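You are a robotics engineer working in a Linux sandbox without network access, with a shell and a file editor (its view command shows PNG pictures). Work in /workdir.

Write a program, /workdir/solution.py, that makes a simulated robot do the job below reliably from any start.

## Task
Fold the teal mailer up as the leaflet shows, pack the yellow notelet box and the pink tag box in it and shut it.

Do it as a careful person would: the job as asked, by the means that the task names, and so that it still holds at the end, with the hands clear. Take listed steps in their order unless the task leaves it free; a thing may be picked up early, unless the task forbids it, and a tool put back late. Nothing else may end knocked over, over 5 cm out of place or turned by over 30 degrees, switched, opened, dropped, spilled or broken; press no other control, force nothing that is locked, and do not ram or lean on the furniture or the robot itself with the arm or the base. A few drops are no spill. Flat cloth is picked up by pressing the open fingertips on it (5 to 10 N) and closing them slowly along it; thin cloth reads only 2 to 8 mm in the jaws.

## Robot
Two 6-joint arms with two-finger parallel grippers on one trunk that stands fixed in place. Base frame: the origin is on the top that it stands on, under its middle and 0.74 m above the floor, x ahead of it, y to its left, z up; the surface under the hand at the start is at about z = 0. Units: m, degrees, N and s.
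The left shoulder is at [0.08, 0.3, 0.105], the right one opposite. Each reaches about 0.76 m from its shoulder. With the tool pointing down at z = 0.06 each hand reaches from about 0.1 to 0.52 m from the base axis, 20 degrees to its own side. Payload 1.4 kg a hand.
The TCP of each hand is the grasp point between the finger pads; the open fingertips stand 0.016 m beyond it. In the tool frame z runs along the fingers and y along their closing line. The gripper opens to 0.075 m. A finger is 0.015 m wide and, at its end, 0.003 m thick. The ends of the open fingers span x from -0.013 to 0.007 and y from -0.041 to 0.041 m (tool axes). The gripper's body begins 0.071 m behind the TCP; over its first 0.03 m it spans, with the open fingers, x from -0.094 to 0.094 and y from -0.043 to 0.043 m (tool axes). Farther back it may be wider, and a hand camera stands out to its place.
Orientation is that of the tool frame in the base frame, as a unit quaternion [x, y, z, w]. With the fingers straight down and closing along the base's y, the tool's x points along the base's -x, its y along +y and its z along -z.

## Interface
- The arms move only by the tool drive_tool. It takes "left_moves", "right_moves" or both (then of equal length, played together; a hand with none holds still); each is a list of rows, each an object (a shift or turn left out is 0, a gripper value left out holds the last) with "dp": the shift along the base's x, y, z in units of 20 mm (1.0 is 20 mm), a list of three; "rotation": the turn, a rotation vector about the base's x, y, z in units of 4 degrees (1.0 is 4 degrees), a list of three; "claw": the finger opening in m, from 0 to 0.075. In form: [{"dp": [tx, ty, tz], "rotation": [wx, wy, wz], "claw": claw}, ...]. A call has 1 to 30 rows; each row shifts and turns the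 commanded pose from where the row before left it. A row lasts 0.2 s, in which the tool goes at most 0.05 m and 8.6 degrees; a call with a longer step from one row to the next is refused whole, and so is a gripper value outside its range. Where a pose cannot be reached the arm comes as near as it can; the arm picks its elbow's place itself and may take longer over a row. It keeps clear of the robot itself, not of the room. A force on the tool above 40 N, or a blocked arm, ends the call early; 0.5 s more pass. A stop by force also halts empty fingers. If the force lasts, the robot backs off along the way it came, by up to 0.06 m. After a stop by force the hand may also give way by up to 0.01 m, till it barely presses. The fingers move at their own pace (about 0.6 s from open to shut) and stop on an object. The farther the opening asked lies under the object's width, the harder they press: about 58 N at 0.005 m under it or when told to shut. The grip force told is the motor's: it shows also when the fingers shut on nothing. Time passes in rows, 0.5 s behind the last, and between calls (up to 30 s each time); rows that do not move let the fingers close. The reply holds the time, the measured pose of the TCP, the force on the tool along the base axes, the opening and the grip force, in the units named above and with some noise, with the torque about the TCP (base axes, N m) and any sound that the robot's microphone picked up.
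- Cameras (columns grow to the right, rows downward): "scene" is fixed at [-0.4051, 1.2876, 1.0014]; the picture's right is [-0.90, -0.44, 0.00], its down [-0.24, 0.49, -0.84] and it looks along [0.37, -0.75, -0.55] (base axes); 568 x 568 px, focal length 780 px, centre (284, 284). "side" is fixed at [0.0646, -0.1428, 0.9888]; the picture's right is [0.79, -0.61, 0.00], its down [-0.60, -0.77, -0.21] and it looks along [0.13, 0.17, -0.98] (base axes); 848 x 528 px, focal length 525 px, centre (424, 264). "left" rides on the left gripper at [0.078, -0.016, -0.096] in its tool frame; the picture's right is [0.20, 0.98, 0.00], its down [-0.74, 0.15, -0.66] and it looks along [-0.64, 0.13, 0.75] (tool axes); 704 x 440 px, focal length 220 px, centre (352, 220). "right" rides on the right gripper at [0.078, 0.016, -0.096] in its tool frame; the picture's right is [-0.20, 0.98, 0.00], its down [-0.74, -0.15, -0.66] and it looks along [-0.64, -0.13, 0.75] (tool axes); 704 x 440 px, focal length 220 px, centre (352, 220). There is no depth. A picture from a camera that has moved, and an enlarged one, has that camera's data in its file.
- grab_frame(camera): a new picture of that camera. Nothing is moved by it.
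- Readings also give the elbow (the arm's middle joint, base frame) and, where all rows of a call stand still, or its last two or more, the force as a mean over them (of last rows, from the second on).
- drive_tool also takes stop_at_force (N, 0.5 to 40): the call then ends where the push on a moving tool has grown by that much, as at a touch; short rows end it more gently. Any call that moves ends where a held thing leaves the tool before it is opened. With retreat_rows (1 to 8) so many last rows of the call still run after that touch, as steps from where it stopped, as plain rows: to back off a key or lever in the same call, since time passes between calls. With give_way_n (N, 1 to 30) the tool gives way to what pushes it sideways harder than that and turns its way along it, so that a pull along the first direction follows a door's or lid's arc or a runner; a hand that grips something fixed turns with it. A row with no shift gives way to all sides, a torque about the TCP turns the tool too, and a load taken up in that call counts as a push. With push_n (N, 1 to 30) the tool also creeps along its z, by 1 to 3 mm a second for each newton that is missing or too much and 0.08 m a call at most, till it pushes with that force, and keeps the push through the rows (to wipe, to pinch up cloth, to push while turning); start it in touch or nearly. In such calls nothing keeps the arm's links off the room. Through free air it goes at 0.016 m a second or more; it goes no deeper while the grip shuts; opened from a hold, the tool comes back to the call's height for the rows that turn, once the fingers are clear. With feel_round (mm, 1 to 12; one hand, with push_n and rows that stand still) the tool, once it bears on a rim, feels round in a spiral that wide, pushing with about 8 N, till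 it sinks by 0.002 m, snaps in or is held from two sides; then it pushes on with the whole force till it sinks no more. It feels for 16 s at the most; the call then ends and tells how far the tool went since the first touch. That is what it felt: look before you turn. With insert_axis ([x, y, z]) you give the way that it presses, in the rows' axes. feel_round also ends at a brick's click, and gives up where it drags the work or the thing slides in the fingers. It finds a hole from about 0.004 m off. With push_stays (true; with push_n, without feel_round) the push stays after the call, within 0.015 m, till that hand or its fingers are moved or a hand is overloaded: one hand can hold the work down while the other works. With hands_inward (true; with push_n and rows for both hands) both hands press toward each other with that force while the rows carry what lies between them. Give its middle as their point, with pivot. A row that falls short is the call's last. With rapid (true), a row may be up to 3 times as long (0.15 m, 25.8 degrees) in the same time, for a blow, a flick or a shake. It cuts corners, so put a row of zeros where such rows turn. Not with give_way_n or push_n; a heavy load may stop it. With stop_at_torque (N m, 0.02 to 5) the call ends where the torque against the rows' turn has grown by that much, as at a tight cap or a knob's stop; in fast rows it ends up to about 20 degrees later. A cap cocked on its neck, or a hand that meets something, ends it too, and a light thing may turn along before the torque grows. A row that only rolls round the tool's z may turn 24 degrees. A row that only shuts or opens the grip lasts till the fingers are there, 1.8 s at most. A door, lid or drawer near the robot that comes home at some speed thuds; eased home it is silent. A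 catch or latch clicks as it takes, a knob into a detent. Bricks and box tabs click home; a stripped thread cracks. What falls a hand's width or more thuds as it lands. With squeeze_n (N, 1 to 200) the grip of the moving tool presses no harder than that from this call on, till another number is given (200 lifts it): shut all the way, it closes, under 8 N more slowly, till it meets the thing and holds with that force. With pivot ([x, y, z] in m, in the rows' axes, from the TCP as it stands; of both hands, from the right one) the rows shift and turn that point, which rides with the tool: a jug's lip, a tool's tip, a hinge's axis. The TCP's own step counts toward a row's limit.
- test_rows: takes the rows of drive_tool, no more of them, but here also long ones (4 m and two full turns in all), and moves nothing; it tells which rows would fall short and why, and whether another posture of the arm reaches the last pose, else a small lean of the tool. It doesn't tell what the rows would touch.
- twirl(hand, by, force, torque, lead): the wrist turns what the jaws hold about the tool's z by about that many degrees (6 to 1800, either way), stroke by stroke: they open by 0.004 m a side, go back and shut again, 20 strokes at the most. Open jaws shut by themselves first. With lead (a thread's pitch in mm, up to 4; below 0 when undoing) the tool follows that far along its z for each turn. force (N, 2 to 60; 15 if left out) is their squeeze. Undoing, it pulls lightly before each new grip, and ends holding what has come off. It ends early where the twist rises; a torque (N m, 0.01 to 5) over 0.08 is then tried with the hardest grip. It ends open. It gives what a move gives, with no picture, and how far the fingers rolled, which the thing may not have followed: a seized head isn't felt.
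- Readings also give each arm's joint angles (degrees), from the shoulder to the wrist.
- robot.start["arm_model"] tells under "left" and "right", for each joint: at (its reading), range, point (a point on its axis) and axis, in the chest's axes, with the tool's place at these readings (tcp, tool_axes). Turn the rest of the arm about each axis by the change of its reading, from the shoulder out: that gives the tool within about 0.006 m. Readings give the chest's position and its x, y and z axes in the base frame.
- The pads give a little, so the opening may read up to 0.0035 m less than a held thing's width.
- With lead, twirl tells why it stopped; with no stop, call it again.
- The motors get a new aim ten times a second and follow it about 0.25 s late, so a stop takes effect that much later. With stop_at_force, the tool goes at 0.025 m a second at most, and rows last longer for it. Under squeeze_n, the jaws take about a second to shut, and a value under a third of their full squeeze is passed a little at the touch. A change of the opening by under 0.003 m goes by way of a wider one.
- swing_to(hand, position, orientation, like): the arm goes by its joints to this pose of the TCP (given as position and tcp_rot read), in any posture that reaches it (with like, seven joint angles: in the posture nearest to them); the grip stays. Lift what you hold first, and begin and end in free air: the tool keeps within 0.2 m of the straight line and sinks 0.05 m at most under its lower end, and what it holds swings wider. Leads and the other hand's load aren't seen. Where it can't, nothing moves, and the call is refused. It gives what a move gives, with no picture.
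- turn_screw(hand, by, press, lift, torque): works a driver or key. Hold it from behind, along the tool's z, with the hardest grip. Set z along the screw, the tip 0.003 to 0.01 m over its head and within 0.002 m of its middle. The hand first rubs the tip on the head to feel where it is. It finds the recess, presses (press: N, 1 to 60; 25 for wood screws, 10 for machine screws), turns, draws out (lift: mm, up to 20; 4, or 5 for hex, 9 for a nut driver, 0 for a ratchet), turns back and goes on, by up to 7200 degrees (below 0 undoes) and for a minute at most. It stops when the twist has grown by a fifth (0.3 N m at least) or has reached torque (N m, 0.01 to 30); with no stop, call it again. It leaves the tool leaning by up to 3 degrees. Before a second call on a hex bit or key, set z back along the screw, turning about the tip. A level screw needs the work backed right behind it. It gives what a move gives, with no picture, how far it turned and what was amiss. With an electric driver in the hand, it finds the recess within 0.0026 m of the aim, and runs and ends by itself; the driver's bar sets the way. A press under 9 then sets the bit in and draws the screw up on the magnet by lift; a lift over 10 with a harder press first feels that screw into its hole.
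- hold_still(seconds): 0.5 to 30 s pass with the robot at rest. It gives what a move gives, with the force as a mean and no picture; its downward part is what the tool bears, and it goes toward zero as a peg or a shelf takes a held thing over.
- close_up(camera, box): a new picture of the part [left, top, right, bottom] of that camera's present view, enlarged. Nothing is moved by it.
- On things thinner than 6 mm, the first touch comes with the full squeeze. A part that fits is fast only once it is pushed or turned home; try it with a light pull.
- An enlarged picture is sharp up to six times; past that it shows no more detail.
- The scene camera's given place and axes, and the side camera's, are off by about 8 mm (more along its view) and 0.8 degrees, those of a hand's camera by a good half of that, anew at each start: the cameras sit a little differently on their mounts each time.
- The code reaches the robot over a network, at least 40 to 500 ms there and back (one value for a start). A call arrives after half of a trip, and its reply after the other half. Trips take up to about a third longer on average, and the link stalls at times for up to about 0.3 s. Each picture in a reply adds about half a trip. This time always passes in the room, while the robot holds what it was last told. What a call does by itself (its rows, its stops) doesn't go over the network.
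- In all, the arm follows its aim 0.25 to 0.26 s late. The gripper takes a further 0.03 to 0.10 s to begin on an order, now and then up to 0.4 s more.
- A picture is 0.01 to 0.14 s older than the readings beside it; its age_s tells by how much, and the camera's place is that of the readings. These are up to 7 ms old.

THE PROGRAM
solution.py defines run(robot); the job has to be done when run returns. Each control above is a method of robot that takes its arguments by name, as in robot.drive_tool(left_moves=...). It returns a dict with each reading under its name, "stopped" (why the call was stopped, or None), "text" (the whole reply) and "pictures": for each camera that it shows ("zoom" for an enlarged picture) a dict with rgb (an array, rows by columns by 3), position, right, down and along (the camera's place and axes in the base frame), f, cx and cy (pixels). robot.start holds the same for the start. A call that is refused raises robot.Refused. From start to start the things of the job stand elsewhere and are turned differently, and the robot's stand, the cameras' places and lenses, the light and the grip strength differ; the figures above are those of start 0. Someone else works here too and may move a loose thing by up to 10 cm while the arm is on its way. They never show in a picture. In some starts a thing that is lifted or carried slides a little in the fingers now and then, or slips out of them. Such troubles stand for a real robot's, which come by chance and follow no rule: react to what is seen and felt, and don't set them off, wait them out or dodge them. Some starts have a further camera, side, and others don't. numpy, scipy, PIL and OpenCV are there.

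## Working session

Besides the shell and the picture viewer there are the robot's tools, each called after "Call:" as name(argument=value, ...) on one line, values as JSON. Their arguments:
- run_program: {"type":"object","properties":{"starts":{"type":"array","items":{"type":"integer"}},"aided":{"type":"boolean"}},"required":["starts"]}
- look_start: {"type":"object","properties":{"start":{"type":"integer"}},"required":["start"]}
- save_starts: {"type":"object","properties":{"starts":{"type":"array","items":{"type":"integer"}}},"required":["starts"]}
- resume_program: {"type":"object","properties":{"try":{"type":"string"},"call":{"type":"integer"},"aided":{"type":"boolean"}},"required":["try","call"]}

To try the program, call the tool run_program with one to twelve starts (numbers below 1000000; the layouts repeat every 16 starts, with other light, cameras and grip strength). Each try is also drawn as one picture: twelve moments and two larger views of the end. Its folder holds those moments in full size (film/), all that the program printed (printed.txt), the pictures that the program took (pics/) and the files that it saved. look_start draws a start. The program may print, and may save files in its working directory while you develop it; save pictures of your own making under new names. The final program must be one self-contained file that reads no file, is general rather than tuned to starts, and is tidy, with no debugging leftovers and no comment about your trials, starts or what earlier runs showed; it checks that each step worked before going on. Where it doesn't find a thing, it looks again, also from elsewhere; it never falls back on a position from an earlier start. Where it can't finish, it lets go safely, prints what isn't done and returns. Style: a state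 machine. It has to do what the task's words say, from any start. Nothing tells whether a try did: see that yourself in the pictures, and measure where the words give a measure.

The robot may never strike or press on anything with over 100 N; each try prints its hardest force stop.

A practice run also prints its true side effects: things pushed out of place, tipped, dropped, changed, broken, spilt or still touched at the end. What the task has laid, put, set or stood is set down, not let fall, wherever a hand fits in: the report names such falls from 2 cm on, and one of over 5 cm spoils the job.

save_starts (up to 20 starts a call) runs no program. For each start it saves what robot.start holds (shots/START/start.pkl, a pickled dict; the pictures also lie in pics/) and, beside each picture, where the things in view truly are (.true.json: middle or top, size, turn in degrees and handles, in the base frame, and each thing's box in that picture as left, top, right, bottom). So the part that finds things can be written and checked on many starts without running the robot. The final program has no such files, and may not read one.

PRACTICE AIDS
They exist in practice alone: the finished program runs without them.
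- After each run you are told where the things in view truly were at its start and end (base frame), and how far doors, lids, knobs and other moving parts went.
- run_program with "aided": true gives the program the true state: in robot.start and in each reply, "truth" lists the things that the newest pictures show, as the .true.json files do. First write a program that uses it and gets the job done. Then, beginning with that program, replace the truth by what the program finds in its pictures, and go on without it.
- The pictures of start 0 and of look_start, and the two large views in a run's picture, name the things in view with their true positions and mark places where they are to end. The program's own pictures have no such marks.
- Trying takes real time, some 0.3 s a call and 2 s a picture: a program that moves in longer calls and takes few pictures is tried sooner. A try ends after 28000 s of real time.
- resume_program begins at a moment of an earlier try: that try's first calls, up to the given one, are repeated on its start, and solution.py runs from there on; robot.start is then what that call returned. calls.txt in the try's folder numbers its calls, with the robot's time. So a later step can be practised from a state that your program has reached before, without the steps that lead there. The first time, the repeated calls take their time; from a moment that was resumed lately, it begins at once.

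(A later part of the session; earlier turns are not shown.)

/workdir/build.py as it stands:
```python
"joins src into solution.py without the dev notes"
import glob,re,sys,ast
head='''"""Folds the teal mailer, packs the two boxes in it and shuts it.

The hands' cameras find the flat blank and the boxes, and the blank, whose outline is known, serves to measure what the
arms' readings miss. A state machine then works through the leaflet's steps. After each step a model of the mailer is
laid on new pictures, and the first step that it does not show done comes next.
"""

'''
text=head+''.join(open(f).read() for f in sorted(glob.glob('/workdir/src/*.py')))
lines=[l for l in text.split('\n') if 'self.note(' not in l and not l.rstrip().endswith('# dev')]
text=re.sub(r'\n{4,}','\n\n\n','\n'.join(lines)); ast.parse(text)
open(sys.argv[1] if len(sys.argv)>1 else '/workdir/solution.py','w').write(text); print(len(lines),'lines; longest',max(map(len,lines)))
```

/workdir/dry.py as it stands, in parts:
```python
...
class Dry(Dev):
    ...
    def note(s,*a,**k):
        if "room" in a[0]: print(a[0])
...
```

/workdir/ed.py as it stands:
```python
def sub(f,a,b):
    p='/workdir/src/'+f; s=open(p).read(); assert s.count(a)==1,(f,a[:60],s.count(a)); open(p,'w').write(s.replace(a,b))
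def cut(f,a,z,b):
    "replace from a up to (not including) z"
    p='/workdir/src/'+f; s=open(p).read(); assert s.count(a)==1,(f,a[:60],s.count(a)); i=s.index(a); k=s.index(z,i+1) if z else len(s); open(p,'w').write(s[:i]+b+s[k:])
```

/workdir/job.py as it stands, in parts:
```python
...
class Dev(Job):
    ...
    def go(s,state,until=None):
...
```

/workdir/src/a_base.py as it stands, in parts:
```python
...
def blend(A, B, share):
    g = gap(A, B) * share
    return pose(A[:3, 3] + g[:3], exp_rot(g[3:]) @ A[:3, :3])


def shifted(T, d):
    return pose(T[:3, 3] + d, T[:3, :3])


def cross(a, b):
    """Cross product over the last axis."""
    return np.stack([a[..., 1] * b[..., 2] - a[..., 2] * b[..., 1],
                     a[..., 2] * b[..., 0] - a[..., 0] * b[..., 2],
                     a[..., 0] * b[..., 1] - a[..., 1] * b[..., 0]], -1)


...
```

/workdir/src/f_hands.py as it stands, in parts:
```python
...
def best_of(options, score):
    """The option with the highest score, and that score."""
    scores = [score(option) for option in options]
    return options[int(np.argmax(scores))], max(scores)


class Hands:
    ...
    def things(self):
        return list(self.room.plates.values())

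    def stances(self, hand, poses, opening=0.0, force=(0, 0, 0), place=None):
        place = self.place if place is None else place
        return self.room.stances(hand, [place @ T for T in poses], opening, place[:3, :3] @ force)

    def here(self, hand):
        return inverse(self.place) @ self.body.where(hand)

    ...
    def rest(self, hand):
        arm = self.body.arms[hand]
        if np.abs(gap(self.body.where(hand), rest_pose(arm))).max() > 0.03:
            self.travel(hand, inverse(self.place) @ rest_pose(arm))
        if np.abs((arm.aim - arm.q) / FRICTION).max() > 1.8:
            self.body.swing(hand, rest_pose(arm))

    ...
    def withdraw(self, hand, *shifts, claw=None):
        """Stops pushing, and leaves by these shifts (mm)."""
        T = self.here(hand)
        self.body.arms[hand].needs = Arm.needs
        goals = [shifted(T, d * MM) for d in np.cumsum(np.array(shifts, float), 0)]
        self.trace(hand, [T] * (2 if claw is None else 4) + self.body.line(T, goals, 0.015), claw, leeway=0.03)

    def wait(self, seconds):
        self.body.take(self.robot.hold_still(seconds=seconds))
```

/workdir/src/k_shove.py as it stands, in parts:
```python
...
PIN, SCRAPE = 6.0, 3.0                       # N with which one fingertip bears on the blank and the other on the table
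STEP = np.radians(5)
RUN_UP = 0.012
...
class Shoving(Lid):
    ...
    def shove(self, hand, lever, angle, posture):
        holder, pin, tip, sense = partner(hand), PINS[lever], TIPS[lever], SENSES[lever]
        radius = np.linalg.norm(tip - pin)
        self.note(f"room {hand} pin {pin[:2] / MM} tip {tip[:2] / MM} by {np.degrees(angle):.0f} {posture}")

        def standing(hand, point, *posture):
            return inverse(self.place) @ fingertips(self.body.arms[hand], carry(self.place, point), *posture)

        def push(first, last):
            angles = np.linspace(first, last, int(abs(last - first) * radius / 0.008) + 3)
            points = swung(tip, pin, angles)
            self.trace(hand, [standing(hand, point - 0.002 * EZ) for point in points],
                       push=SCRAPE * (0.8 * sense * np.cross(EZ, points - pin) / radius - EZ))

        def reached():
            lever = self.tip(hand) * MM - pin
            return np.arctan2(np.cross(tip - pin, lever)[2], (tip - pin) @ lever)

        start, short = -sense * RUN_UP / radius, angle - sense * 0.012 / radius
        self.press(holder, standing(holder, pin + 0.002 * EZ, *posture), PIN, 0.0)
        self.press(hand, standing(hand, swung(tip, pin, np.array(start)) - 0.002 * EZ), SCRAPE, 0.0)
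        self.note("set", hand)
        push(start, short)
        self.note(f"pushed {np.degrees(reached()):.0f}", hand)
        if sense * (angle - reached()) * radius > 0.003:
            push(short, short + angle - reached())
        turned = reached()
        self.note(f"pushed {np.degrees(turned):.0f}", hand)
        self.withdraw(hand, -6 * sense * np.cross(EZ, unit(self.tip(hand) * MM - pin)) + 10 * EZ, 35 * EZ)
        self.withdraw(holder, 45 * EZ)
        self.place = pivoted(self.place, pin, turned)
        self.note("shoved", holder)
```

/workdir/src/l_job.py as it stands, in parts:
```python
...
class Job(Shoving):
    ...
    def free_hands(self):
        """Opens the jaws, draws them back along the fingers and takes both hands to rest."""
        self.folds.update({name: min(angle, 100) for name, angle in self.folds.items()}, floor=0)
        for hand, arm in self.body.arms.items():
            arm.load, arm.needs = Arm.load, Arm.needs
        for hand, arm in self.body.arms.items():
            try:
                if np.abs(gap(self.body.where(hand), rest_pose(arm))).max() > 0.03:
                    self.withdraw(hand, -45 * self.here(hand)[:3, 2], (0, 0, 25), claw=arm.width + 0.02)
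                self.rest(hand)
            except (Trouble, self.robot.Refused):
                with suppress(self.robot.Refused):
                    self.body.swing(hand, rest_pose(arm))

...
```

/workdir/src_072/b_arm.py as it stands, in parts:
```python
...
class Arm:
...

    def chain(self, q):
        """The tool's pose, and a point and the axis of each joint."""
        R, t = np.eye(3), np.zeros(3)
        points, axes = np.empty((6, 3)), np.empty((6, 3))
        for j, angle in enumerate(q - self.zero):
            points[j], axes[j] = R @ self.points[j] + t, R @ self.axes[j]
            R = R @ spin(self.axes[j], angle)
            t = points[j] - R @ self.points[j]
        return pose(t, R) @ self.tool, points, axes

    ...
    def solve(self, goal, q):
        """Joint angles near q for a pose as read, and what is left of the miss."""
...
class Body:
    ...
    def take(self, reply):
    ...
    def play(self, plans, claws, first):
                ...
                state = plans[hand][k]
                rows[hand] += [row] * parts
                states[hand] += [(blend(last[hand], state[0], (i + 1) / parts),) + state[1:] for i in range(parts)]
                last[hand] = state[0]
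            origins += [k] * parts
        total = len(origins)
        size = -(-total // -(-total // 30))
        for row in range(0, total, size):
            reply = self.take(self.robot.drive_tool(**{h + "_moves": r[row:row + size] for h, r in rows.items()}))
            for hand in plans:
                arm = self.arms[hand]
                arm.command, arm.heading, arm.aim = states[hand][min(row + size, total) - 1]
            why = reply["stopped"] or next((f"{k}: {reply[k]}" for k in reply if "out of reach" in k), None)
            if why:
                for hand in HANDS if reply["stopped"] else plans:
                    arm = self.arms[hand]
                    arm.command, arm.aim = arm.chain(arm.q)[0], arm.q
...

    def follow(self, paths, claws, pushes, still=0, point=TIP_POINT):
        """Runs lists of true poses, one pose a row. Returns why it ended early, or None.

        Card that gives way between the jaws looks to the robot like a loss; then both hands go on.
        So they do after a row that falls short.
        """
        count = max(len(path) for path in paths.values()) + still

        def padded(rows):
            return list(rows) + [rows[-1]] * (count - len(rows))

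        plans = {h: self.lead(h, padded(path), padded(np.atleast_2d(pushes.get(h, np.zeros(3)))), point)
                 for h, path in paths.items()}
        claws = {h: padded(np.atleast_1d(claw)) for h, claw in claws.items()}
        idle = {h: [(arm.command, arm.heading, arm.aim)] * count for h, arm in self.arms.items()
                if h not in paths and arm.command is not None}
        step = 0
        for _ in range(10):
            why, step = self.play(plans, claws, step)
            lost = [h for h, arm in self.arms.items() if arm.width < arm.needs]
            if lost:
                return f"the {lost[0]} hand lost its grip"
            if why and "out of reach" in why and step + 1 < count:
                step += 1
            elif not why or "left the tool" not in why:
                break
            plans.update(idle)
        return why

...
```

```bash
cd /workdir; cat ed.py; cat > e1.py <<'E'
from ed import *
cut('b_arm.py','''            reply = self.take(self.robot.drive_tool(**{h + "_moves"''','''    def follow(self''','''            before = {h: self.arms[h].command for h in plans}
            reply = self.take(self.robot.drive_tool(**{h + "_moves": r[row:row + size] for h, r in rows.items()}))
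            why = reply["stopped"] or next((f"{k}: {reply[k]}" for k in reply if "out of reach" in k), None)
            number = re.search(r"row (\\d+)", why or "")
            ended = min(row + (int(number[1]) if number else size), total) - 1
            for hand in plans:
                arm = self.arms[hand]
                arm.command, arm.heading, arm.aim = states[hand][ended]
                arm.fall_short(reply, states[hand][ended - 1][0] if ended > row else before[hand])
            if reply["stopped"]:
                for arm in self.arms.values():
                    arm.command, arm.aim = arm.chain(arm.q)[0], arm.q
            if why:
                return why, origins[ended if number else row]
        return None, None

''')
sub('b_arm.py','''    def chain(self, q):''','''    def fall_short(self, reply, before):
        """Takes the command back toward the row before, by as much as the reply says that it fell short."""
        told = "".join(str(reply[key]) for key in reply if key.startswith(self.hand + " hand out of reach"))
        short = re.search(r"short by ([\\d.]+) m and ([\\d.]+) deg", told)
        if short:
            step = np.linalg.norm(gap(before, self.command).reshape(2, 3), axis=1) * (1, 180 / np.pi)
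            share = (np.array(short.groups(), float) @ (step / (0.02, 4) / (0.02, 4))) / (
                np.sum((step / (0.02, 4)) ** 2) + 1e-9)
            self.command = blend(self.command, before, min(share, 1))
            self.aim = self.solve(self.command, self.aim)[0]

    def chain(self, q):''')
sub('k_shove.py','''                       push=SCRAPE * (0.8 * sense * np.cross(EZ, points - pin) / radius - EZ))''',
'''                       push=along * sense * np.cross(EZ, points - pin) / radius - SCRAPE * EZ, leeway=0.1)''')
sub('k_shove.py','''        radius = np.linalg.norm(tip - pin)
        self.note''','''        radius = np.linalg.norm(tip - pin)
        along = 0.8 * SCRAPE + TWIST / radius
        self.note''')
sub('k_shove.py','''STEP = np.radians(5)''','''TWIST = 0.15                                 # N m that it takes at least to turn the pinned blank
STEP = np.radians(5)''')
sub('k_shove.py','''        if sense * (angle - reached()) * radius > 0.003:
            push(short, short + angle - reached())
''','''        lag = sense * (angle - reached()) * radius
        if lag > 0.003:
            push(short, short + sense * min(lag, 0.035) / radius)
''')
sub('k_shove.py','''        self.note("shoved", holder)''','''        self.note("shoved", holder)
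        self.rest(hand)
        self.rest(holder)''')
sub('l_job.py','''                    self.withdraw(hand, -45 * self.here(hand)[:3, 2], (0, 0, 25), claw=arm.width + 0.02)
''','''                    self.back_out(hand)
''')
sub('f_hands.py','''    def wait(self''','''    def back_out(self, hand):
        """Opens the jaws and draws them back along the fingers, or upward where there is no room for that."""
        T, opening = self.here(hand), self.body.arms[hand].width + 0.02

        def room(shifts):
            poses = [shifted(T, d * MM) for d in np.cumsum(shifts, 0)]
            return min(0.005, self.room.gap(self.stances(hand, poses, opening), self.things()))

        ways = [(-45 * T[:3, 2], 25 * EZ), (-20 * T[:3, 2], 45 * EZ), (30 * EZ, 30 * EZ)]
        self.withdraw(hand, *best_of(ways, room)[0], claw=opening)

    def wait(self''')
E
python e1.py; cat src/i_pack.py
```

```text
def sub(f,a,b):
    p='/workdir/src/'+f; s=open(p).read(); assert s.count(a)==1,(f,a[:60],s.count(a)); open(p,'w').write(s.replace(a,b))
def cut(f,a,z,b):
    "replace from a up to (not including) z"
    p='/workdir/src/'+f; s=open(p).read(); assert s.count(a)==1,(f,a[:60],s.count(a)); i=s.index(a); k=s.index(z,i+1) if z else len(s); open(p,'w').write(s[:i]+b+s[k:])


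# ---------------------------------------------------------------- the two boxes

# Kinds of grasps, the plainest first: how far along the box as a share of its length, the tilts and the leans.
GRASPS = (([0], (10, 0, 18, 25, 33, -12), [0]),
          ((0.25, -0.25), (10, 0, 18, 25, 33, -12), [0]),
          ((0, 0.15, -0.15, 0.33, -0.33), (5, 14, 22, -6, 45, 58), (0, 8, -8)))
Carry = namedtuple("Carry", "room hand grasp start goal")


def stack_height(name):
    """How high a box lies in the mailer, on those that go in before it."""
    return CARD * MM + sum(size[2] for size in list(BOXES.values())[:list(BOXES).index(name)])


def pushed(T, size, point, shift):
    """Where a box gets to when one of its points is pushed by a shift."""
    for step in [shift / 5] * 5:
        lever = T[:3, :3] @ point
        angle = np.cross(lever, step)[2] / (0.07 * size[:2] @ size[:2] + lever @ lever)
        T = pose(T[:3, 3] + step - angle * np.cross(EZ, lever), spin(EZ, angle) @ T[:3, :3])
    return T


class Packing(Sides):
    """Picks the boxes up across their width and sets them down."""

    def move_plan(self, name, lies, goals, tried=(), rather=None, kinds=GRASPS):
        """The roomiest way to carry a box from where it lies to one of the goals, or None."""
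        flips = np.eye(4), pose(R=turn(EZ, 180))
        plates = [plate for other, plate in self.room.plates.items() if other not in BOXES]
        resting = {hand: self.room.stances(hand, [rest_pose(arm)], 0) for hand, arm in self.body.arms.items()}

        def room(hand, T, opening):
            """The lid gives way, so the hand may brush it."""
            stances = self.room.stances(hand, [T, shifted(T, 0.075 * EZ)], opening)
            return min(ROOMY, self.room.gap(stances, plates, resting[partner(hand)]),
                       self.room.gap(stances, self.card(names=TALL)) + 0.02)

        plans = [(-1, None)]
        for shares, tilts, leans in kinds:
            starts = [lies @ flip @ pose(abs(lean) / 4 * MM * EZ, turn(EX, lean)) for lean in leans for flip in flips]
            for hand, share, tilt in product(HANDS, shares, tilts):
                G = at((share * BOXES[name][0] / MM, 0, 4), tool(1, tilt))
                start, first = best_of(starts, lambda T: room(hand, T @ G, WIDE) - T[2, 3] + lies[2, 3])
                if first > 0 and goals:
                    goal, second = best_of([goal @ flip for goal in goals for flip in flips],
                                           lambda T: room(hand, T @ G, BOXES[name][1] + 0.008))
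                    worth = (min(first, second) + 0.3 * (first + second) + 0.005 * (hand == rather) - 0.012 * abs(share) -
                             0.008 * sum(hand == other.hand and np.allclose(G, other.grasp) for other in tried))
                    plans += [(worth, Carry(min(first, second), hand, G, start, goal))] * int(second > 0)
            if any(plan.room > 0.009 for _, plan in plans[1:]):
                break
        return max(plans, key=lambda plan: plan[0])[1]

    def nudge_plan(self, name, goals):
        """The push after which a box is easiest to take, or else nearest: the hand, its poses and the box's place."""
        lies, size = self.room.plates[name][0], BOXES[name]
        others = [plate for other, plate in self.room.plates.items() if other != name] + self.card()
        plans = [(-1, None)]
        for k, share in product(range(4), (0, 0.35, -0.35)):
            out = turn(EZ, 90 * k) @ EX
            point = (size[k % 2] / 2 + 0.004) * out + share * size[1 - k % 2] * np.cross(EZ, out)
            shift = -0.05 * lies[:3, :3] @ out
            end = pushed(lies, size, point, shift)
            corners = np.c_[carry(end, np.c_[rectangle(*size[:2]), [0] * 4]), [0] * 4]
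            if not self.room.on_table(end[:3, 3]) or min(
                    [plate_gap(corners, *plate) for plate in others] + [post_gap(corners)] +
                    [base_gap(corners, arm.foot) for arm in self.body.arms.values()]) < 0.004:
                continue
            tips = carry(lies, point) + np.outer((-0.45, 0, 0.5, 1), shift) + 0.006 * EZ
            tips = np.vstack([tips[0] + 0.03 * EZ, tips])

            def room(option):
                stances = self.room.stances(*option, 0)
                return min(ROOMY, self.room.gap(stances, others),
                           self.room.gap(stances and stances[:2], [self.room.plates[name]]))

            (hand, poses), free = best_of([(hand, [fingertips(arm, tip, tilt, roll) for tip in tips])
                                           for hand, arm in self.body.arms.items() for tilt in (0, 15, -12, 35, 60)
                                           for roll in (0, 90, -90)], room)
            if free > 0.004:
                after = self.move_plan(name, end, goals, kinds=GRASPS[:2])
                away = np.linalg.norm(end[:3, 3] - rest_pose(self.body.arms[hand])[:3, 3])
                plans.append(((after.room if after else 0) + 0.3 * free - 0.1 * away, (hand, poses, end)))
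        return max(plans, key=lambda plan: plan[0])[1]

    def nudge(self, name, goals):
        """Pushes a box that lies awkwardly, if a hand can. Tells whether it did."""
        plan = self.nudge_plan(name, goals)
        if plan:
            hand, (above, *poses) = plan[0], [inverse(self.place) @ T for T in plan[1]]
            self.note(f"room to nudge {hand} to {np.round(plan[2][:2, 3], 3).tolist()}")
            self.rest(partner(hand))
            self.travel(hand, above, 0.0, still=1)
            self.slide(hand, *poses, speed=0.007, leeway=0.06)
            self.room.plates[name] = box_plate(name, plan[2])
            self.leave(hand, unit(poses[0][:3, 3] - poses[-1][:3, 3]) * 8, 40 * EZ)
        return bool(plan)

    def sight_box(self, name, goals, tried):
        """Brings a hand over a box and sees that it still lies there. Returns the plan for moving it, or None."""
        plan = self.move_plan(name, self.room.plates[name][0], goals, tried)
        for attempt in range(4):
            if not plan:
                return None
            before, hand = plan, plan.hand
            self.rest(partner(hand))
            self.travel(hand, inverse(self.place) @ shifted(plan.start @ plan.grasp, 0.075 * EZ), WIDE, still=1)
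            lies = box_place([self.view(hand)], name.split()[0], BOXES[name])
            if lies is None:
                poses = close_poses(self.body.arms[hand], plan.start[:3, 3])
                self.find_boxes([name], self.views_from(hand, poses[::3]))
            else:
                self.room.plates[name] = box_plate(name, lies)
            plan = self.move_plan(name, self.room.plates[name][0], goals, tried, hand)
            if plan and plan.hand == hand and (lies is not None or attempt):
                self.note(f"box seen {lies is not None} off {np.round(gap(before.start, plan.start)[[0, 1, 5]] * [1000, 1000, 57])}")
                if np.abs(gap(before.start, plan.start) / np.repeat((0.025, 0.5), 3)).max() < 1:
                    return plan
        raise Trouble(f"the {name} does not stay in sight")

    def carry_box(self, name, hand, G, start, goal):
        arm, width = self.body.arms[hand], BOXES[name][1]
        taken, put = inverse(self.place) @ start @ G, inverse(self.place) @ goal @ G
        self.travel(hand, shifted(taken, 0.045 * EZ), WIDE)
        self.slide(hand, taken, speed=0.01, still=1, leeway=0.008)
        self.trace(hand, [taken] * 5, np.linspace(WIDE, width - 0.008, 5), still=2, leeway=0.01)
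        self.note(f"grasp {arm.width}", hand)
        if abs(arm.width + 0.002 - width) > 0.005:
            raise Trouble(f"the {hand} hand missed the {name}")
        del self.room.plates[name]
        arm.needs = width - 0.0065
        self.slide(hand, shifted(taken, 0.03 * EZ))
        _, corners, height = box_plate(name, goal)
        arm.load = np.c_[carry(inverse(G), np.c_[0.85 * corners, [height / 2] * 4]), [0.6 * height] * 4]
        self.travel(hand, shifted(put, (0.09 - goal[2, 3] if goal[2, 3] else 0.03) * EZ))
        self.note(f"over {arm.width}", hand)
        self.slide(hand, shifted(put, 0.012 * EZ), speed=0.012)
        self.trace(hand, [shifted(put, z * MM * EZ) for z in (9, 6, 3, 1, -1, -2)], still=1)
        self.note("down", hand)
        self.room.plates[name] = box_plate(name, goal)

    def move_box(self, name, goals):
        """Takes a box to one of the goals. If it is missed or slips out, it is sought and taken again."""
        tried = []
        for attempt in range(8):
            if attempt or name not in self.room.plates:
                self.find_boxes([name], [])
            plan = self.sight_box(name, goals, tried)
            if (not plan or plan.room < 0.004 + 0.003 * len(tried)) and attempt < 6 and self.nudge(name, goals):
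                continue
            if not plan:
                raise Trouble(f"the {name} is out of reach")
            self.note(f"{plan.hand} room {plan.room * 1000:.0f} tilt {np.degrees(np.arccos(-plan.grasp[2, 2])):.0f} lean {plan.start[2, 3] > 0}")
            tried.append(plan)
            try:
                self.carry_box(name, *plan[1:])
                return
            except Trouble as trouble:
                print(trouble)
            finally:
                self.body.arms[plan.hand].load = Arm.load
                self.leave(plan.hand, (0, 0, max(10, 70 - self.tip(plan.hand)[2])), claw=BOXES[name][1] + 0.009)
        raise Trouble(f"the {name} could not be moved")

    def pack(self, name):
        self.move_box(name, [self.place @ pose((0, 0.001, stack_height(name)))])
        del self.room.plates[name]

    def lies_inside(self, name, views):
        """Whether the views show the box's colour in the mailer, over a good part of its top."""
        seen = table_map(views, name.split()[0], stack_height(name) + BOXES[name][2])
        cells = np.stack(np.meshgrid(MAP_X, MAP_Y, [0], indexing="ij"), -1)[seen[..., None] > 0]
        inside = (np.abs(carry(inverse(self.place), cells)[:, :2]) < (0.08, 0.055)).all(1)
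        self.note(f"inside {inside.sum() * CELL ** 2 / BOXES[name][:2].prod():.2f}")
        return inside.sum() * CELL ** 2 > 0.4 * BOXES[name][:2].prod()
```

```bash
cd /workdir; cat > e1.py <<'E'
from ed import *
cut('b_arm.py','''            step = np.linalg.norm(gap(before''','''            self.aim = self.solve''','''            step = np.linalg.norm(gap(before, self.command).reshape(2, 3), axis=1) @ (1, 0.3)
            left = np.array(short.groups(), float) @ (1, np.radians(0.3))
            self.command = blend(self.command, before, min(left / (step + 1e-9), 1))
''')
E
python e1.py; cat > solution.py <<'E'
import sys; sys.path.insert(0,'/workdir')
from job import *
def run(robot): Dev(robot).go('survey')
E
python build.py /tmp/s.py && python lint.py /tmp/s.py
```

```text
2318 lines; longest 126
unused local follow padded
unused local mailer_plates poses
unused local gap balls
unused local leaflet_plates score
unused local misses blank
unused local travel room
unused local close_poses across
unused local close_poses centre
unused local likeliest_place poses
unused local calibrate good
unused local find_boxes seen
unused local guesses share
unused local look guess
unused local lift_edge table
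unused local move_plan flips
unused local nudge_plan tilt
unused local nudge_plan roll
unused local fold_wings G
unused local square_up force
unused local blank_gap balls
unused local shoves_from costs
unused local survey counts
unused local in_the_way turned
unused local free_spots others
unused local assess views
unused local genexpr end
```

Call:
run_program(starts=[37,71,40,25,28,32], aided=true)

```text
start 37: the program ran to its end; ended at 175 s after 67 calls; force stops 0; side effects: none; picture: runs/075_start37/film.png
truly, at the start (base frame, m): teal mailer middle [0.251, 0.12, 0.002], turned 88.0 degrees; yellow notelet box middle [0.057, -0.12, 0.009], turned -180.0 degrees; teal mailer inside top [0.247, 0.121, 0.003], turned 88.0 degrees; pink tag box middle [0.144, 0.426, 0.009], turned -110.0 degrees; teal mailer left inner wall middle [0.244, -0.061, 0.002], turned to 0.0 degrees (shut 90.0, open 0.0); teal mailer left wall top middle [0.245, -0.029, 0.002], turned to 0.0 degrees (shut 90.0, open 0.0); teal mailer left front ear middle [0.331, 0.007, 0.002], turned to -0.0 degrees (shut 90.0, open 0.0); teal mailer right inner wall middle [0.259, 0.302, 0.002], turned to 0.0 degrees (shut 90.0, open 0.0); teal mailer right lid wing middle [0.085, 0.225, 0.002], turned to 0.0 degrees (shut 90.0, open 0.0); teal mailer left outer wall middle [0.247, 0.003, 0.002], turned to -0.0 degrees (shut 90.0, open 0.0); teal mailer right back ear middle [0.172, 0.234, 0.002], turned to 0.0 degrees (shut 90.0, open 0.0); teal mailer right wall top middle [0.257, 0.27, 0.002], turned to 0.0 degrees (shut 90.0, open 0.0); teal mailer right outer wall middle [0.256, 0.238, 0.002], turned to -0.0 degrees (shut 90.0, open 0.0); teal mailer left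 back ear middle [0.163, 0.014, 0.002], turned to 0.0 degrees (shut 90.0, open 0.0); teal mailer front wall middle [0.336, 0.117, 0.002], turned to 0.0 degrees (shut 90.0, open 0.0); teal mailer right front ear middle [0.34, 0.227, 0.002], turned to -0.0 degrees (shut 90.0, open 0.0)
truly, at the end (base frame, m): teal mailer middle [0.251, 0.12, 0.002], turned 88.0 degrees; yellow notelet box middle [0.034, -0.205, 0.009], turned -166.0 degrees; teal mailer inside top [0.247, 0.121, 0.003], turned 88.0 degrees; pink tag box middle [0.144, 0.426, 0.009], turned -110.0 degrees; teal mailer right inner wall middle [0.259, 0.302, 0.002], turned to 0.0 degrees (shut 90.0, open 0.0); teal mailer right wall top middle [0.257, 0.27, 0.002], turned to 0.0 degrees (shut 90.0, open 0.0); teal mailer right outer wall middle [0.256, 0.238, 0.002], turned to -0.0 degrees (shut 90.0, open 0.0); teal mailer right front ear middle [0.34, 0.227, 0.002], turned to -0.0 degrees (shut 90.0, open 0.0); teal mailer right back ear middle [0.172, 0.234, 0.002], turned to 0.0 degrees (shut 90.0, open 0.0); teal mailer front wall middle [0.336, 0.117, 0.002], turned to 0.0 degrees (shut 90.0, open 0.0); teal mailer right lid wing middle [0.085, 0.225, 0.002], turned to 0.0 degrees (shut 90.0, open 0.0); teal mailer back wall middle [0.166, 0.124, 0.002], turned to -0.0 degrees (shut 90.0, open 0.0); teal mailer left inner wall middle [0.244, -0.061, 0.002], turned to 0.0 degrees (shut 90.0, open 0.0); teal mailer lid middle [0.082, 0.127, 0.002], turned to -0.0 degrees (shut 90.0, open 0.0); teal mailer left wall top middle [0.245, -0.029, 0.002], turned to 0.0 degrees (shut 90.0, open 0.0); teal mailer left outer wall middle [0.247, 0.003, 0.002], turned to -0.0 degrees (shut 90.0, open 0.0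)
truly, parts that move: teal mailer left inner wall turns from 90 (shut) to 0 (open) degrees: 0 at the start, 0 to 0 on the way, 0 at the end; teal mailer left wall top turns from 90 (shut) to 0 (open) degrees: 0 at the start, 0 to 0 on the way, 0 at the end; teal mailer left front ear turns from 90 (shut) to 0 (open) degrees: -0 at the start, -0 to -0 on the way, -0 at the end; teal mailer right inner wall turns from 90 (shut) to 0 (open) degrees: 0 at the start, 0 to 0 on the way, 0 at the end; teal mailer right lid wing turns from 90 (shut) to 0 (open) degrees: 0 at the start, 0 to 0 on the way, 0 at the end; teal mailer left outer wall turns from 90 (shut) to 0 (open) degrees: -0 at the start, -0 to -0 on the way, -0 at the end; teal mailer right back ear turns from 90 (shut) to 0 (open) degrees: 0 at the start, 0 to 0 on the way, 0 at the end; teal mailer right wall top turns from 90 (shut) to 0 (open) degrees: 0 at the start, 0 to 0 on the way, 0 at the end
survey clear clear clear clear | missing ['the front wall is not folded', 'the back wall is not folded', 'the left front ear is not folded', 'the left back ear is not folded', 'the left outer wall is not folded', 'the right front ear is not folded', 'the right back ear is not folded', 'the right outer wall is not folded', 'the yellow notelet box is not packed', 'the pink tag box is not packed', 'the lid is not shut']

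start 71: the program ran to its end; ended at 1325 s after 521 calls; force stops 0; side effects: none; picture: runs/075_start71/film.png
truly, at the start (base frame, m): teal mailer middle [0.21, -0.158, 0.002], turned 51.0 degrees; yellow notelet box middle [0.205, -0.48, 0.009], turned -110.0 degrees; teal mailer inside top [0.207, -0.156, 0.003], turned 51.0 degrees; pink tag box middle [0.006, 0.134, 0.009], turned -24.0 degrees; teal mailer front wall middle [0.276, -0.212, 0.002], turned to 0.0 degrees (shut 90.0, open 0.0); teal mailer right front ear middle [0.344, -0.126, 0.002], turned to -0.0 degrees (shut 90.0, open 0.0); teal mailer left front ear middle [0.206, -0.296, 0.002], turned to -0.0 degrees (shut 90.0, open 0.0); teal mailer right outer wall middle [0.283, -0.067, 0.002], turned to -0.0 degrees (shut 90.0, open 0.0); teal mailer left outer wall middle [0.136, -0.25, 0.002], turned to -0.0 degrees (shut 90.0, open 0.0); teal mailer right wall top middle [0.304, -0.042, 0.002], turned to 0.0 degrees (shut 90.0, open 0.0); teal mailer left wall top middle [0.116, -0.275, 0.002], turned to 0.0 degrees (shut 90.0, open 0.0); teal mailer right inner wall middle [0.324, -0.017, 0.002], turned to 0.0 degrees (shut 90.0, open 0.0); teal mailer left inner wall middle [0.096, -0.3, 0.002], turned to 0.0 degrees (shut 90.0, open 0.0); teal mailer back wall middle [0.143, -0.104, 0.002], turned to -0.0 degrees (shut 90.0, open 0.0); teal mailer right back ear middle [0.213, -0.02, 0.002], turned to 0.0 degrees (shut 90.0, open 0.0); teal mailer left back ear middle [0.075, -0.191, 0.002], turned to 0.0 degrees (shut 90.0, open 0.0)
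truly, at the end (base frame, m): teal mailer middle [0.281, -0.016, 0.002], turned -91.0 degrees; yellow notelet box middle [0.27, -0.016, 0.012], turned 90.0 degrees; teal mailer inside top [0.285, -0.016, 0.003], turned -91.0 degrees; pink tag box middle [0.273, -0.014, 0.029], turned -87.0 degrees; teal mailer right wall top middle [0.28, -0.101, 0.06], turned to 86.5 degrees (shut 90.0, open 0.0); teal mailer right outer wall middle [0.279, -0.105, 0.031], turned to 89.5 degrees (shut 90.0, open 0.0); teal mailer right front ear middle [0.249, -0.101, 0.029], turned to 89.5 degrees (shut 90.0, open 0.0); teal mailer right inner wall middle [0.28, -0.097, 0.031], turned to 92.8 degrees (shut 90.0, open 0.0); teal mailer right back ear middle [0.311, -0.102, 0.03], turned to 89.5 degrees (shut 90.0, open 0.0); teal mailer right lid wing middle [0.282, -0.088, 0.037], turned to 103.1 degrees (shut 90.0, open 0.0); teal mailer left wall top middle [0.283, 0.069, 0.06], turned to 87.5 degrees (shut 90.0, open 0.0); teal mailer left outer wall middle [0.283, 0.073, 0.031], turned to 89.5 degrees (shut 90.0, open 0.0); teal mailer left front ear middle [0.252, 0.07, 0.029], turned to 89.5 degrees (shut 90.0, open 0.0); teal mailer left inner wall middle [0.283, 0.065, 0.031], turned to 91.8 degrees (shut 90.0, open 0.0); teal mailer left back ear middle [0.315, 0.069, 0.03], turned to 89.5 degrees (shut 90.0, open 0.0); teal mailer left lid wing middle [0.285, 0.056, 0.037], turned to 103.2 degrees (shut 90.0, open 0.0)
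truly, parts that move: teal mailer front wall turns from 90 (shut) to 0 (open) degrees: 0 at the start, 0 to 147.2 on the way, 91.3 at the end; teal mailer right front ear turns from 90 (shut) to 0 (open) degrees: -0 at the start, -28.8 to 163.6 on the way, 89.5 at the end; teal mailer left front ear turns from 90 (shut) to 0 (open) degrees: -0 at the start, -28.8 to 161.5 on the way, 89.5 at the end; teal mailer right outer wall turns from 90 (shut) to 0 (open) degrees: -0 at the start, -0 to 90.5 on the way, 89.5 at the end; teal mailer left outer wall turns from 90 (shut) to 0 (open) degrees: -0 at the start, -0.1 to 90.4 on the way, 89.5 at the end; teal mailer right wall top turns from 90 (shut) to 0 (open) degrees: 0 at the start, -0.1 to 98.8 on the way, 86.5 at the end; teal mailer left wall top turns from 90 (shut) to 0 (open) degrees: 0 at the start, 0 to 90.9 on the way, 87.5 at the end; teal mailer right inner wall turns from 90 (shut) to 0 (open) degrees: 0 at the start, 0 to 109.6 on the way, 92.8 at the end
survey clear bring bring bring bring settle first_ear walls front_wall front_ear front_ear side_wall side_wall fill fill shut shut finish | missing []

start 40: the program ran to its end; ended at 5311 s after 1579 calls; force stops 0; side effects: none; picture: runs/075_start40/film.png
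truly, at the start (base frame, m): teal mailer middle [0.186, -0.114, 0.002], turned 111.0 degrees; yellow notelet box middle [0.171, -0.493, 0.009], turned -5.0 degrees; teal mailer inside top [0.183, -0.115, 0.003], turned 111.0 degrees; pink tag box middle [0.22, 0.227, 0.009], turned 62.0 degrees; teal mailer left front ear middle [0.304, -0.186, 0.002], turned to -0.0 degrees (shut 90.0, open 0.0); teal mailer left inner wall middle [0.252, -0.283, 0.002], turned to 0.0 degrees (shut 90.0, open 0.0); teal mailer left wall top middle [0.24, -0.254, 0.002], turned to 0.0 degrees (shut 90.0, open 0.0); teal mailer left outer wall middle [0.229, -0.223, 0.002], turned to -0.0 degrees (shut 90.0, open 0.0); teal mailer front wall middle [0.266, -0.083, 0.002], turned to 0.0 degrees (shut 90.0, open 0.0); teal mailer left back ear middle [0.147, -0.246, 0.002], turned to 0.0 degrees (shut 90.0, open 0.0); teal mailer right front ear middle [0.225, 0.019, 0.002], turned to -0.0 degrees (shut 90.0, open 0.0); teal mailer back wall middle [0.106, -0.145, 0.002], turned to -0.0 degrees (shut 90.0, open 0.0); teal mailer left lid wing middle [0.063, -0.267, 0.002], turned to 0.0 degrees (shut 90.0, open 0.0); teal mailer right inner wall middle [0.121, 0.056, 0.002], turned to 0.0 degrees (shut 90.0, open 0.0); teal mailer right wall top middle [0.132, 0.026, 0.002], turned to 0.0 degrees (shut 90.0, open 0.0); teal mailer right outer wall middle [0.144, -0.004, 0.002], turned to -0.0 degrees (shut 90.0, open 0.0)
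truly, at the end (base frame, m): teal mailer middle [0.253, -0.124, 0.002], turned -90.0 degrees; yellow notelet box middle [0.171, -0.493, 0.009], turned -5.0 degrees; teal mailer inside top [0.257, -0.124, 0.003], turned -90.0 degrees; pink tag box middle [0.264, 0.309, 0.009], turned 179.0 degrees; teal mailer right lid wing middle [0.321, -0.222, 0.115], turned to 0.1 degrees (shut 90.0, open 0.0); teal mailer right wall top middle [0.253, -0.209, 0.06], turned to 86.4 degrees (shut 90.0, open 0.0); teal mailer right outer wall middle [0.253, -0.212, 0.031], turned to 89.5 degrees (shut 90.0, open 0.0); teal mailer right back ear middle [0.288, -0.208, 0.032], turned to 89.6 degrees (shut 90.0, open 0.0); teal mailer right inner wall middle [0.253, -0.205, 0.031], turned to 92.9 degrees (shut 90.0, open 0.0); teal mailer tuck flap middle [0.329, -0.123, 0.194], turned to -0.0 degrees (shut 90.0, open 0.0); teal mailer right front ear middle [0.22, -0.209, 0.03], turned to 89.5 degrees (shut 90.0, open 0.0); teal mailer lid middle [0.321, -0.123, 0.114], turned to 0.5 degrees (shut 90.0, open 0.0); teal mailer back wall middle [0.312, -0.123, 0.031], turned to 83.8 degrees (shut 90.0, open 0.0); teal mailer front wall middle [0.195, -0.124, 0.03], turned to 87.2 degrees (shut 90.0, open 0.0); teal mailer left lid wing middle [0.321, -0.025, 0.115], turned to -1.0 degrees (shut 90.0, open 0.0); teal mailer left inner wall middle [0.252, 0.025, 0.073], turned to 1.4 degrees (shut 90.0, open 0.0)
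truly, parts that move: teal mailer left front ear turns from 90 (shut) to 0 (open) degrees: -0 at the start, -29.9 to 164 on the way, 94.6 at the end; teal mailer left inner wall turns from 90 (shut) to 0 (open) degrees: 0 at the start, -0.2 to 5.2 on the way, 1.4 at the end; teal mailer left wall top turns from 90 (shut) to 0 (open) degrees: 0 at the start, -0.3 to 5.8 on the way, 1.4 at the end; teal mailer left outer wall turns from 90 (shut) to 0 (open) degrees: -0 at the start, -0 to 86.8 on the way, 49 at the end; teal mailer front wall turns from 90 (shut) to 0 (open) degrees: 0 at the start, 0 to 147.4 on the way, 87.2 at the end; teal mailer left back ear turns from 90 (shut) to 0 (open) degrees: 0 at the start, 0 to 172 on the way, 91.9 at the end; teal mailer right front ear turns from 90 (shut) to 0 (open) degrees: -0 at the start, -29.9 to 163.9 on the way, 89.5 at the end; teal mailer back wall turns from 90 (shut) to 0 (open) degrees: -0 at the start, -0 to 86.4 on the way, 83.8 at the end
survey clear bring bring bring bring bring settle first_ear walls front_wall front_ear front_ear side_wall side_wall side_wall | missing ['the left outer wall is not folded', 'the yellow notelet box is not packed', 'the pink tag box is not packed', 'the lid is not shut']

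start 25: the program ran to its end; ended at 1328 s after 511 calls; force stops 0; side effects: none; picture: runs/075_start25/film.png
truly, at the start (base frame, m): teal mailer middle [0.328, -0.158, 0.002], turned 92.0 degrees; yellow notelet box middle [0.109, -0.465, 0.009], turned -34.0 degrees; teal mailer inside top [0.324, -0.158, 0.003], turned 92.0 degrees; pink tag box middle [0.274, 0.22, 0.009], turned -17.0 degrees; teal mailer left front ear middle [0.416, -0.265, 0.002], turned to -0.0 degrees (shut 90.0, open 0.0); teal mailer left wall top middle [0.334, -0.308, 0.002], turned to 0.0 degrees (shut 90.0, open 0.0); teal mailer left outer wall middle [0.332, -0.276, 0.002], turned to -0.0 degrees (shut 90.0, open 0.0); teal mailer left inner wall middle [0.335, -0.34, 0.002], turned to 0.0 degrees (shut 90.0, open 0.0); teal mailer front wall middle [0.413, -0.155, 0.002], turned to 0.0 degrees (shut 90.0, open 0.0); teal mailer left back ear middle [0.248, -0.271, 0.002], turned to 0.0 degrees (shut 90.0, open 0.0); teal mailer back wall middle [0.243, -0.161, 0.002], turned to -0.0 degrees (shut 90.0, open 0.0); teal mailer left lid wing middle [0.162, -0.262, 0.002], turned to 0.0 degrees (shut 90.0, open 0.0); teal mailer right front ear middle [0.409, -0.045, 0.002], turned to -0.0 degrees (shut 90.0, open 0.0); teal mailer right outer wall middle [0.324, -0.041, 0.002], turned to -0.0 degrees (shut 90.0, open 0.0); teal mailer lid middle [0.159, -0.164, 0.002], turned to -0.0 degrees (shut 90.0, open 0.0); teal mailer right inner wall middle [0.322, 0.023, 0.002], turned to 0.0 degrees (shut 90.0, open 0.0)
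truly, at the end (base frame, m): teal mailer middle [0.342, 0.124, 0.002], turned -116.0 degrees; yellow notelet box middle [0.109, -0.465, 0.009], turned -34.0 degrees; teal mailer inside top [0.346, 0.123, 0.003], turned -116.0 degrees; pink tag box middle [0.26, 0.308, 0.009], turned 1.0 degrees; teal mailer left front ear middle [0.35, 0.216, 0.031], turned to 89.5 degrees (shut 90.0, open 0.0); teal mailer left wall top middle [0.38, 0.201, 0.06], turned to 77.4 degrees (shut 90.0, open 0.0); teal mailer front wall middle [0.289, 0.15, 0.03], turned to 85.9 degrees (shut 90.0, open 0.0); teal mailer left inner wall middle [0.378, 0.197, 0.033], turned to 101.8 degrees (shut 90.0, open 0.0); teal mailer left outer wall middle [0.381, 0.204, 0.031], turned to 89.6 degrees (shut 90.0, open 0.0); teal mailer left lid wing middle [0.449, 0.181, 0.114], turned to 0.1 degrees (shut 90.0, open 0.0); teal mailer left back ear middle [0.411, 0.185, 0.032], turned to 89.6 degrees (shut 90.0, open 0.0); teal mailer tuck flap middle [0.415, 0.088, 0.193], turned to 0.1 degrees (shut 90.0, open 0.0); teal mailer lid middle [0.405, 0.093, 0.114], turned to -0.5 degrees (shut 90.0, open 0.0); teal mailer right front ear middle [0.274, 0.064, 0.031], turned to 91.0 degrees (shut 90.0, open 0.0); teal mailer back wall middle [0.396, 0.098, 0.03], turned to 83.0 degrees (shut 90.0, open 0.0); teal mailer right back ear middle [0.337, 0.035, 0.032], turned to 96.6 degrees (shut 90.0, open 0.0)
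truly, parts that move: teal mailer left front ear turns from 90 (shut) to 0 (open) degrees: -0 at the start, -29.4 to 165.1 on the way, 89.5 at the end; teal mailer left wall top turns from 90 (shut) to 0 (open) degrees: 0 at the start, -0.2 to 83.5 on the way, 77.4 at the end; teal mailer left outer wall turns from 90 (shut) to 0 (open) degrees: -0 at the start, -0.3 to 90.5 on the way, 89.6 at the end; teal mailer left inner wall turns from 90 (shut) to 0 (open) degrees: 0 at the start, 0 to 110.7 on the way, 101.8 at the end; teal mailer front wall turns from 90 (shut) to 0 (open) degrees: 0 at the start, 0 to 147.3 on the way, 85.9 at the end; teal mailer left back ear turns from 90 (shut) to 0 (open) degrees: 0 at the start, 0 to 172 on the way, 89.6 at the end; teal mailer back wall turns from 90 (shut) to 0 (open) degrees: -0 at the start, -0 to 86.8 on the way, 83 at the end; teal mailer left lid wing turns from 90 (shut) to 0 (open) degrees: 0 at the start, 0 to 0.2 on the way, 0.1 at the end
survey clear bring bring bring bring settle first_ear walls front_wall front_ear front_ear side_wall side_wall side_wall side_wall side_wall side_wall side_wall | missing ['the right outer wall is not folded', 'the yellow notelet box is not packed', 'the pink tag box is not packed', 'the lid is not shut']

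start 28: the program ran to its end; ended at 4392 s after 1507 calls; force stops 0; side effects: none; picture: runs/075_start28/film.png
truly, at the start (base frame, m): teal mailer middle [0.152, -0.011, 0.002], turned -121.0 degrees; yellow notelet box middle [0.228, 0.32, 0.009], turned -1.0 degrees; teal mailer inside top [0.155, -0.013, 0.003], turned -121.0 degrees; pink tag box middle [0.298, -0.29, 0.009], turned -112.0 degrees; teal mailer tuck flap middle [0.366, -0.139, 0.002], turned to -0.0 degrees (shut 90.0, open 0.0); teal mailer right lid wing middle [0.248, -0.183, 0.002], turned to 0.0 degrees (shut 90.0, open 0.0); teal mailer left inner wall middle [0.244, 0.145, 0.002], turned to 0.0 degrees (shut 90.0, open 0.0); teal mailer lid middle [0.297, -0.098, 0.002], turned to -0.0 degrees (shut 90.0, open 0.0); teal mailer left wall top middle [0.228, 0.118, 0.002], turned to 0.0 degrees (shut 90.0, open 0.0); mailer leaflet middle [0.563, -0.043, 0.133], turned -78.0 degrees; teal mailer left outer wall middle [0.212, 0.09, 0.002], turned to -0.0 degrees (shut 90.0, open 0.0); teal mailer right back ear middle [0.168, -0.149, 0.002], turned to 0.0 degrees (shut 90.0, open 0.0); teal mailer left back ear middle [0.28, 0.04, 0.002], turned to 0.0 degrees (shut 90.0, open 0.0); teal mailer left lid wing middle [0.348, -0.014, 0.002], turned to 0.0 degrees (shut 90.0, open 0.0); teal mailer back wall middle [0.225, -0.055, 0.002], turned to -0.0 degrees (shut 90.0, open 0.0); teal mailer left front ear middle [0.135, 0.126, 0.002], turned to -0.0 degrees (shut 90.0, open 0.0)
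truly, at the end (base frame, m): teal mailer middle [0.253, -0.129, 0.002], turned -97.0 degrees; yellow notelet box middle [0.27, 0.006, 0.037], turned -87.0 degrees; teal mailer inside top [0.257, -0.13, 0.003], turned -97.0 degrees; pink tag box middle [0.298, -0.29, 0.009], turned -112.0 degrees; teal mailer right lid wing middle [0.314, -0.235, 0.114], turned to 0.1 degrees (shut 90.0, open 0.0); teal mailer right wall top middle [0.243, -0.214, 0.06], turned to 82.8 degrees (shut 90.0, open 0.0); teal mailer tuck flap middle [0.34, -0.14, 0.192], turned to -0.2 degrees (shut 90.0, open 0.0); teal mailer right back ear middle [0.277, -0.218, 0.032], turned to 89.4 degrees (shut 90.0, open 0.0); teal mailer right outer wall middle [0.243, -0.217, 0.031], turned to 89.5 degrees (shut 90.0, open 0.0); teal mailer right inner wall middle [0.243, -0.21, 0.032], turned to 96.4 degrees (shut 90.0, open 0.0); teal mailer lid middle [0.325, -0.138, 0.113], turned to -4.2 degrees (shut 90.0, open 0.0); teal mailer right front ear middle [0.21, -0.21, 0.031], turned to 89.5 degrees (shut 90.0, open 0.0); teal mailer back wall middle [0.312, -0.136, 0.031], turned to 83.7 degrees (shut 90.0, open 0.0); teal mailer front wall middle [0.195, -0.123, 0.03], turned to 86.2 degrees (shut 90.0, open 0.0); teal mailer left lid wing middle [0.337, -0.04, 0.114], turned to 0.1 degrees (shut 90.0, open 0.0); teal mailer left wall top middle [0.263, -0.045, 0.06], turned to 87.7 degrees (shut 90.0, open 0.0)
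truly, parts that move: teal mailer tuck flap turns from 90 (shut) to 0 (open) degrees: -0 at the start, -0.2 to -0 on the way, -0.2 at the end; teal mailer right lid wing turns from 90 (shut) to 0 (open) degrees: 0 at the start, 0 to 0.2 on the way, 0.1 at the end; teal mailer left inner wall turns from 90 (shut) to 0 (open) degrees: 0 at the start, 0 to 110.1 on the way, 91.6 at the end; teal mailer lid turns from 90 (shut) to 0 (open) degrees: -0 at the start, -12.2 to 0.1 on the way, -4.2 at the end; teal mailer left wall top turns from 90 (shut) to 0 (open) degrees: 0 at the start, -0.2 to 89.5 on the way, 87.7 at the end; teal mailer left outer wall turns from 90 (shut) to 0 (open) degrees: -0 at the start, -0 to 90.5 on the way, 89.5 at the end; teal mailer right back ear turns from 90 (shut) to 0 (open) degrees: 0 at the start, 0 to 172 on the way, 89.4 at the end; teal mailer left back ear turns from 90 (shut) to 0 (open) degrees: 0 at the start, 0 to 172 on the way, 89.6 at the end
survey clear bring bring settle first_ear walls front_wall front_ear front_ear side_wall side_wall fill | missing ['the yellow notelet box is not packed', 'the pink tag box is not packed', 'the lid is not shut']

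start 32: the program ran to its end; ended at 1155 s after 447 calls; force stops 0; side effects: none; picture: runs/075_start32/film.png
truly, at the start (base frame, m): teal mailer middle [0.135, 0.119, 0.002], turned -82.0 degrees; yellow notelet box middle [0.249, 0.361, 0.009], turned -37.0 degrees; teal mailer inside top [0.139, 0.12, 0.003], turned -82.0 degrees; pink tag box middle [0.207, -0.167, 0.009], turned -45.0 degrees; teal mailer left lid wing middle [0.291, 0.239, 0.002], turned to 0.0 degrees (shut 90.0, open 0.0); teal mailer tuck flap middle [0.382, 0.152, 0.002], turned to -0.0 degrees (shut 90.0, open 0.0); teal mailer lid middle [0.303, 0.141, 0.002], turned to -0.0 degrees (shut 90.0, open 0.0); teal mailer left back ear middle [0.204, 0.239, 0.002], turned to 0.0 degrees (shut 90.0, open 0.0); mailer leaflet middle [0.577, 0.103, 0.133], turned -78.0 degrees; teal mailer back wall middle [0.22, 0.13, 0.002], turned to -0.0 degrees (shut 90.0, open 0.0); teal mailer right lid wing middle [0.317, 0.044, 0.002], turned to 0.0 degrees (shut 90.0, open 0.0); teal mailer left wall top middle [0.115, 0.268, 0.002], turned to 0.0 degrees (shut 90.0, open 0.0); teal mailer left outer wall middle [0.119, 0.236, 0.002], turned to -0.0 degrees (shut 90.0, open 0.0); teal mailer left inner wall middle [0.111, 0.299, 0.002], turned to 0.0 degrees (shut 90.0, open 0.0); teal mailer right back ear middle [0.233, 0.021, 0.002], turned to 0.0 degrees (shut 90.0, open 0.0); teal mailer right inner wall middle [0.159, -0.061, 0.002], turned to 0.0 degrees (shut 90.0, open 0.0)
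truly, at the end (base frame, m): teal mailer middle [0.261, 0.023, 0.002], turned -75.0 degrees; yellow notelet box middle [0.259, 0.022, 0.012], turned -73.0 degrees; pink tag box middle [0.259, 0.013, 0.029], turned 102.0 degrees; teal mailer left wall top middle [0.239, 0.105, 0.06], turned to 88.1 degrees (shut 90.0, open 0.0); teal mailer left back ear middle [0.27, 0.114, 0.03], turned to 89.5 degrees (shut 90.0, open 0.0); teal mailer left outer wall middle [0.238, 0.109, 0.031], turned to 89.5 degrees (shut 90.0, open 0.0); teal mailer left inner wall middle [0.24, 0.102, 0.031], turned to 91.2 degrees (shut 90.0, open 0.0); teal mailer left lid wing middle [0.244, 0.093, 0.037], turned to 103.2 degrees (shut 90.0, open 0.0); teal mailer left front ear middle [0.209, 0.097, 0.029], turned to 89.5 degrees (shut 90.0, open 0.0); teal mailer right wall top middle [0.283, -0.059, 0.06], turned to 87.7 degrees (shut 90.0, open 0.0); teal mailer right front ear middle [0.254, -0.067, 0.029], turned to 89.5 degrees (shut 90.0, open 0.0); teal mailer right outer wall middle [0.284, -0.062, 0.031], turned to 89.5 degrees (shut 90.0, open 0.0); teal mailer right inner wall middle [0.282, -0.055, 0.031], turned to 91.6 degrees (shut 90.0, open 0.0); teal mailer right lid wing middle [0.282, -0.046, 0.037], turned to 103.1 degrees (shut 90.0, open 0.0); teal mailer lid middle [0.263, 0.024, 0.058], turned to 92.7 degrees (shut 90.0, open 0.0); teal mailer back wall middle [0.316, 0.038, 0.031], turned to 89.2 degrees (shut 90.0, open 0.0)
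truly, parts that move: teal mailer left lid wing turns from 90 (shut) to 0 (open) degrees: 0 at the start, -0.2 to 172 on the way, 103.2 at the end; teal mailer tuck flap turns from 90 (shut) to 0 (open) degrees: -0 at the start, -0 to 112.2 on the way, 86.7 at the end; teal mailer lid turns from 90 (shut) to 0 (open) degrees: -0 at the start, -1.8 to 98.4 on the way, 92.7 at the end; teal mailer left back ear turns from 90 (shut) to 0 (open) degrees: 0 at the start, 0 to 172 on the way, 89.5 at the end; teal mailer back wall turns from 90 (shut) to 0 (open) degrees: -0 at the start, -0 to 89.2 on the way, 89.2 at the end; teal mailer right lid wing turns from 90 (shut) to 0 (open) degrees: 0 at the start, 0 to 172 on the way, 103.1 at the end; teal mailer left wall top turns from 90 (shut) to 0 (open) degrees: 0 at the start, 0 to 91 on the way, 88.1 at the end; teal mailer left outer wall turns from 90 (shut) to 0 (open) degrees: -0 at the start, -0.1 to 90.5 on the way, 89.5 at the end
survey clear bring bring bring settle first_ear walls front_wall front_ear front_ear side_wall side_wall fill fill shut finish | missing []
```

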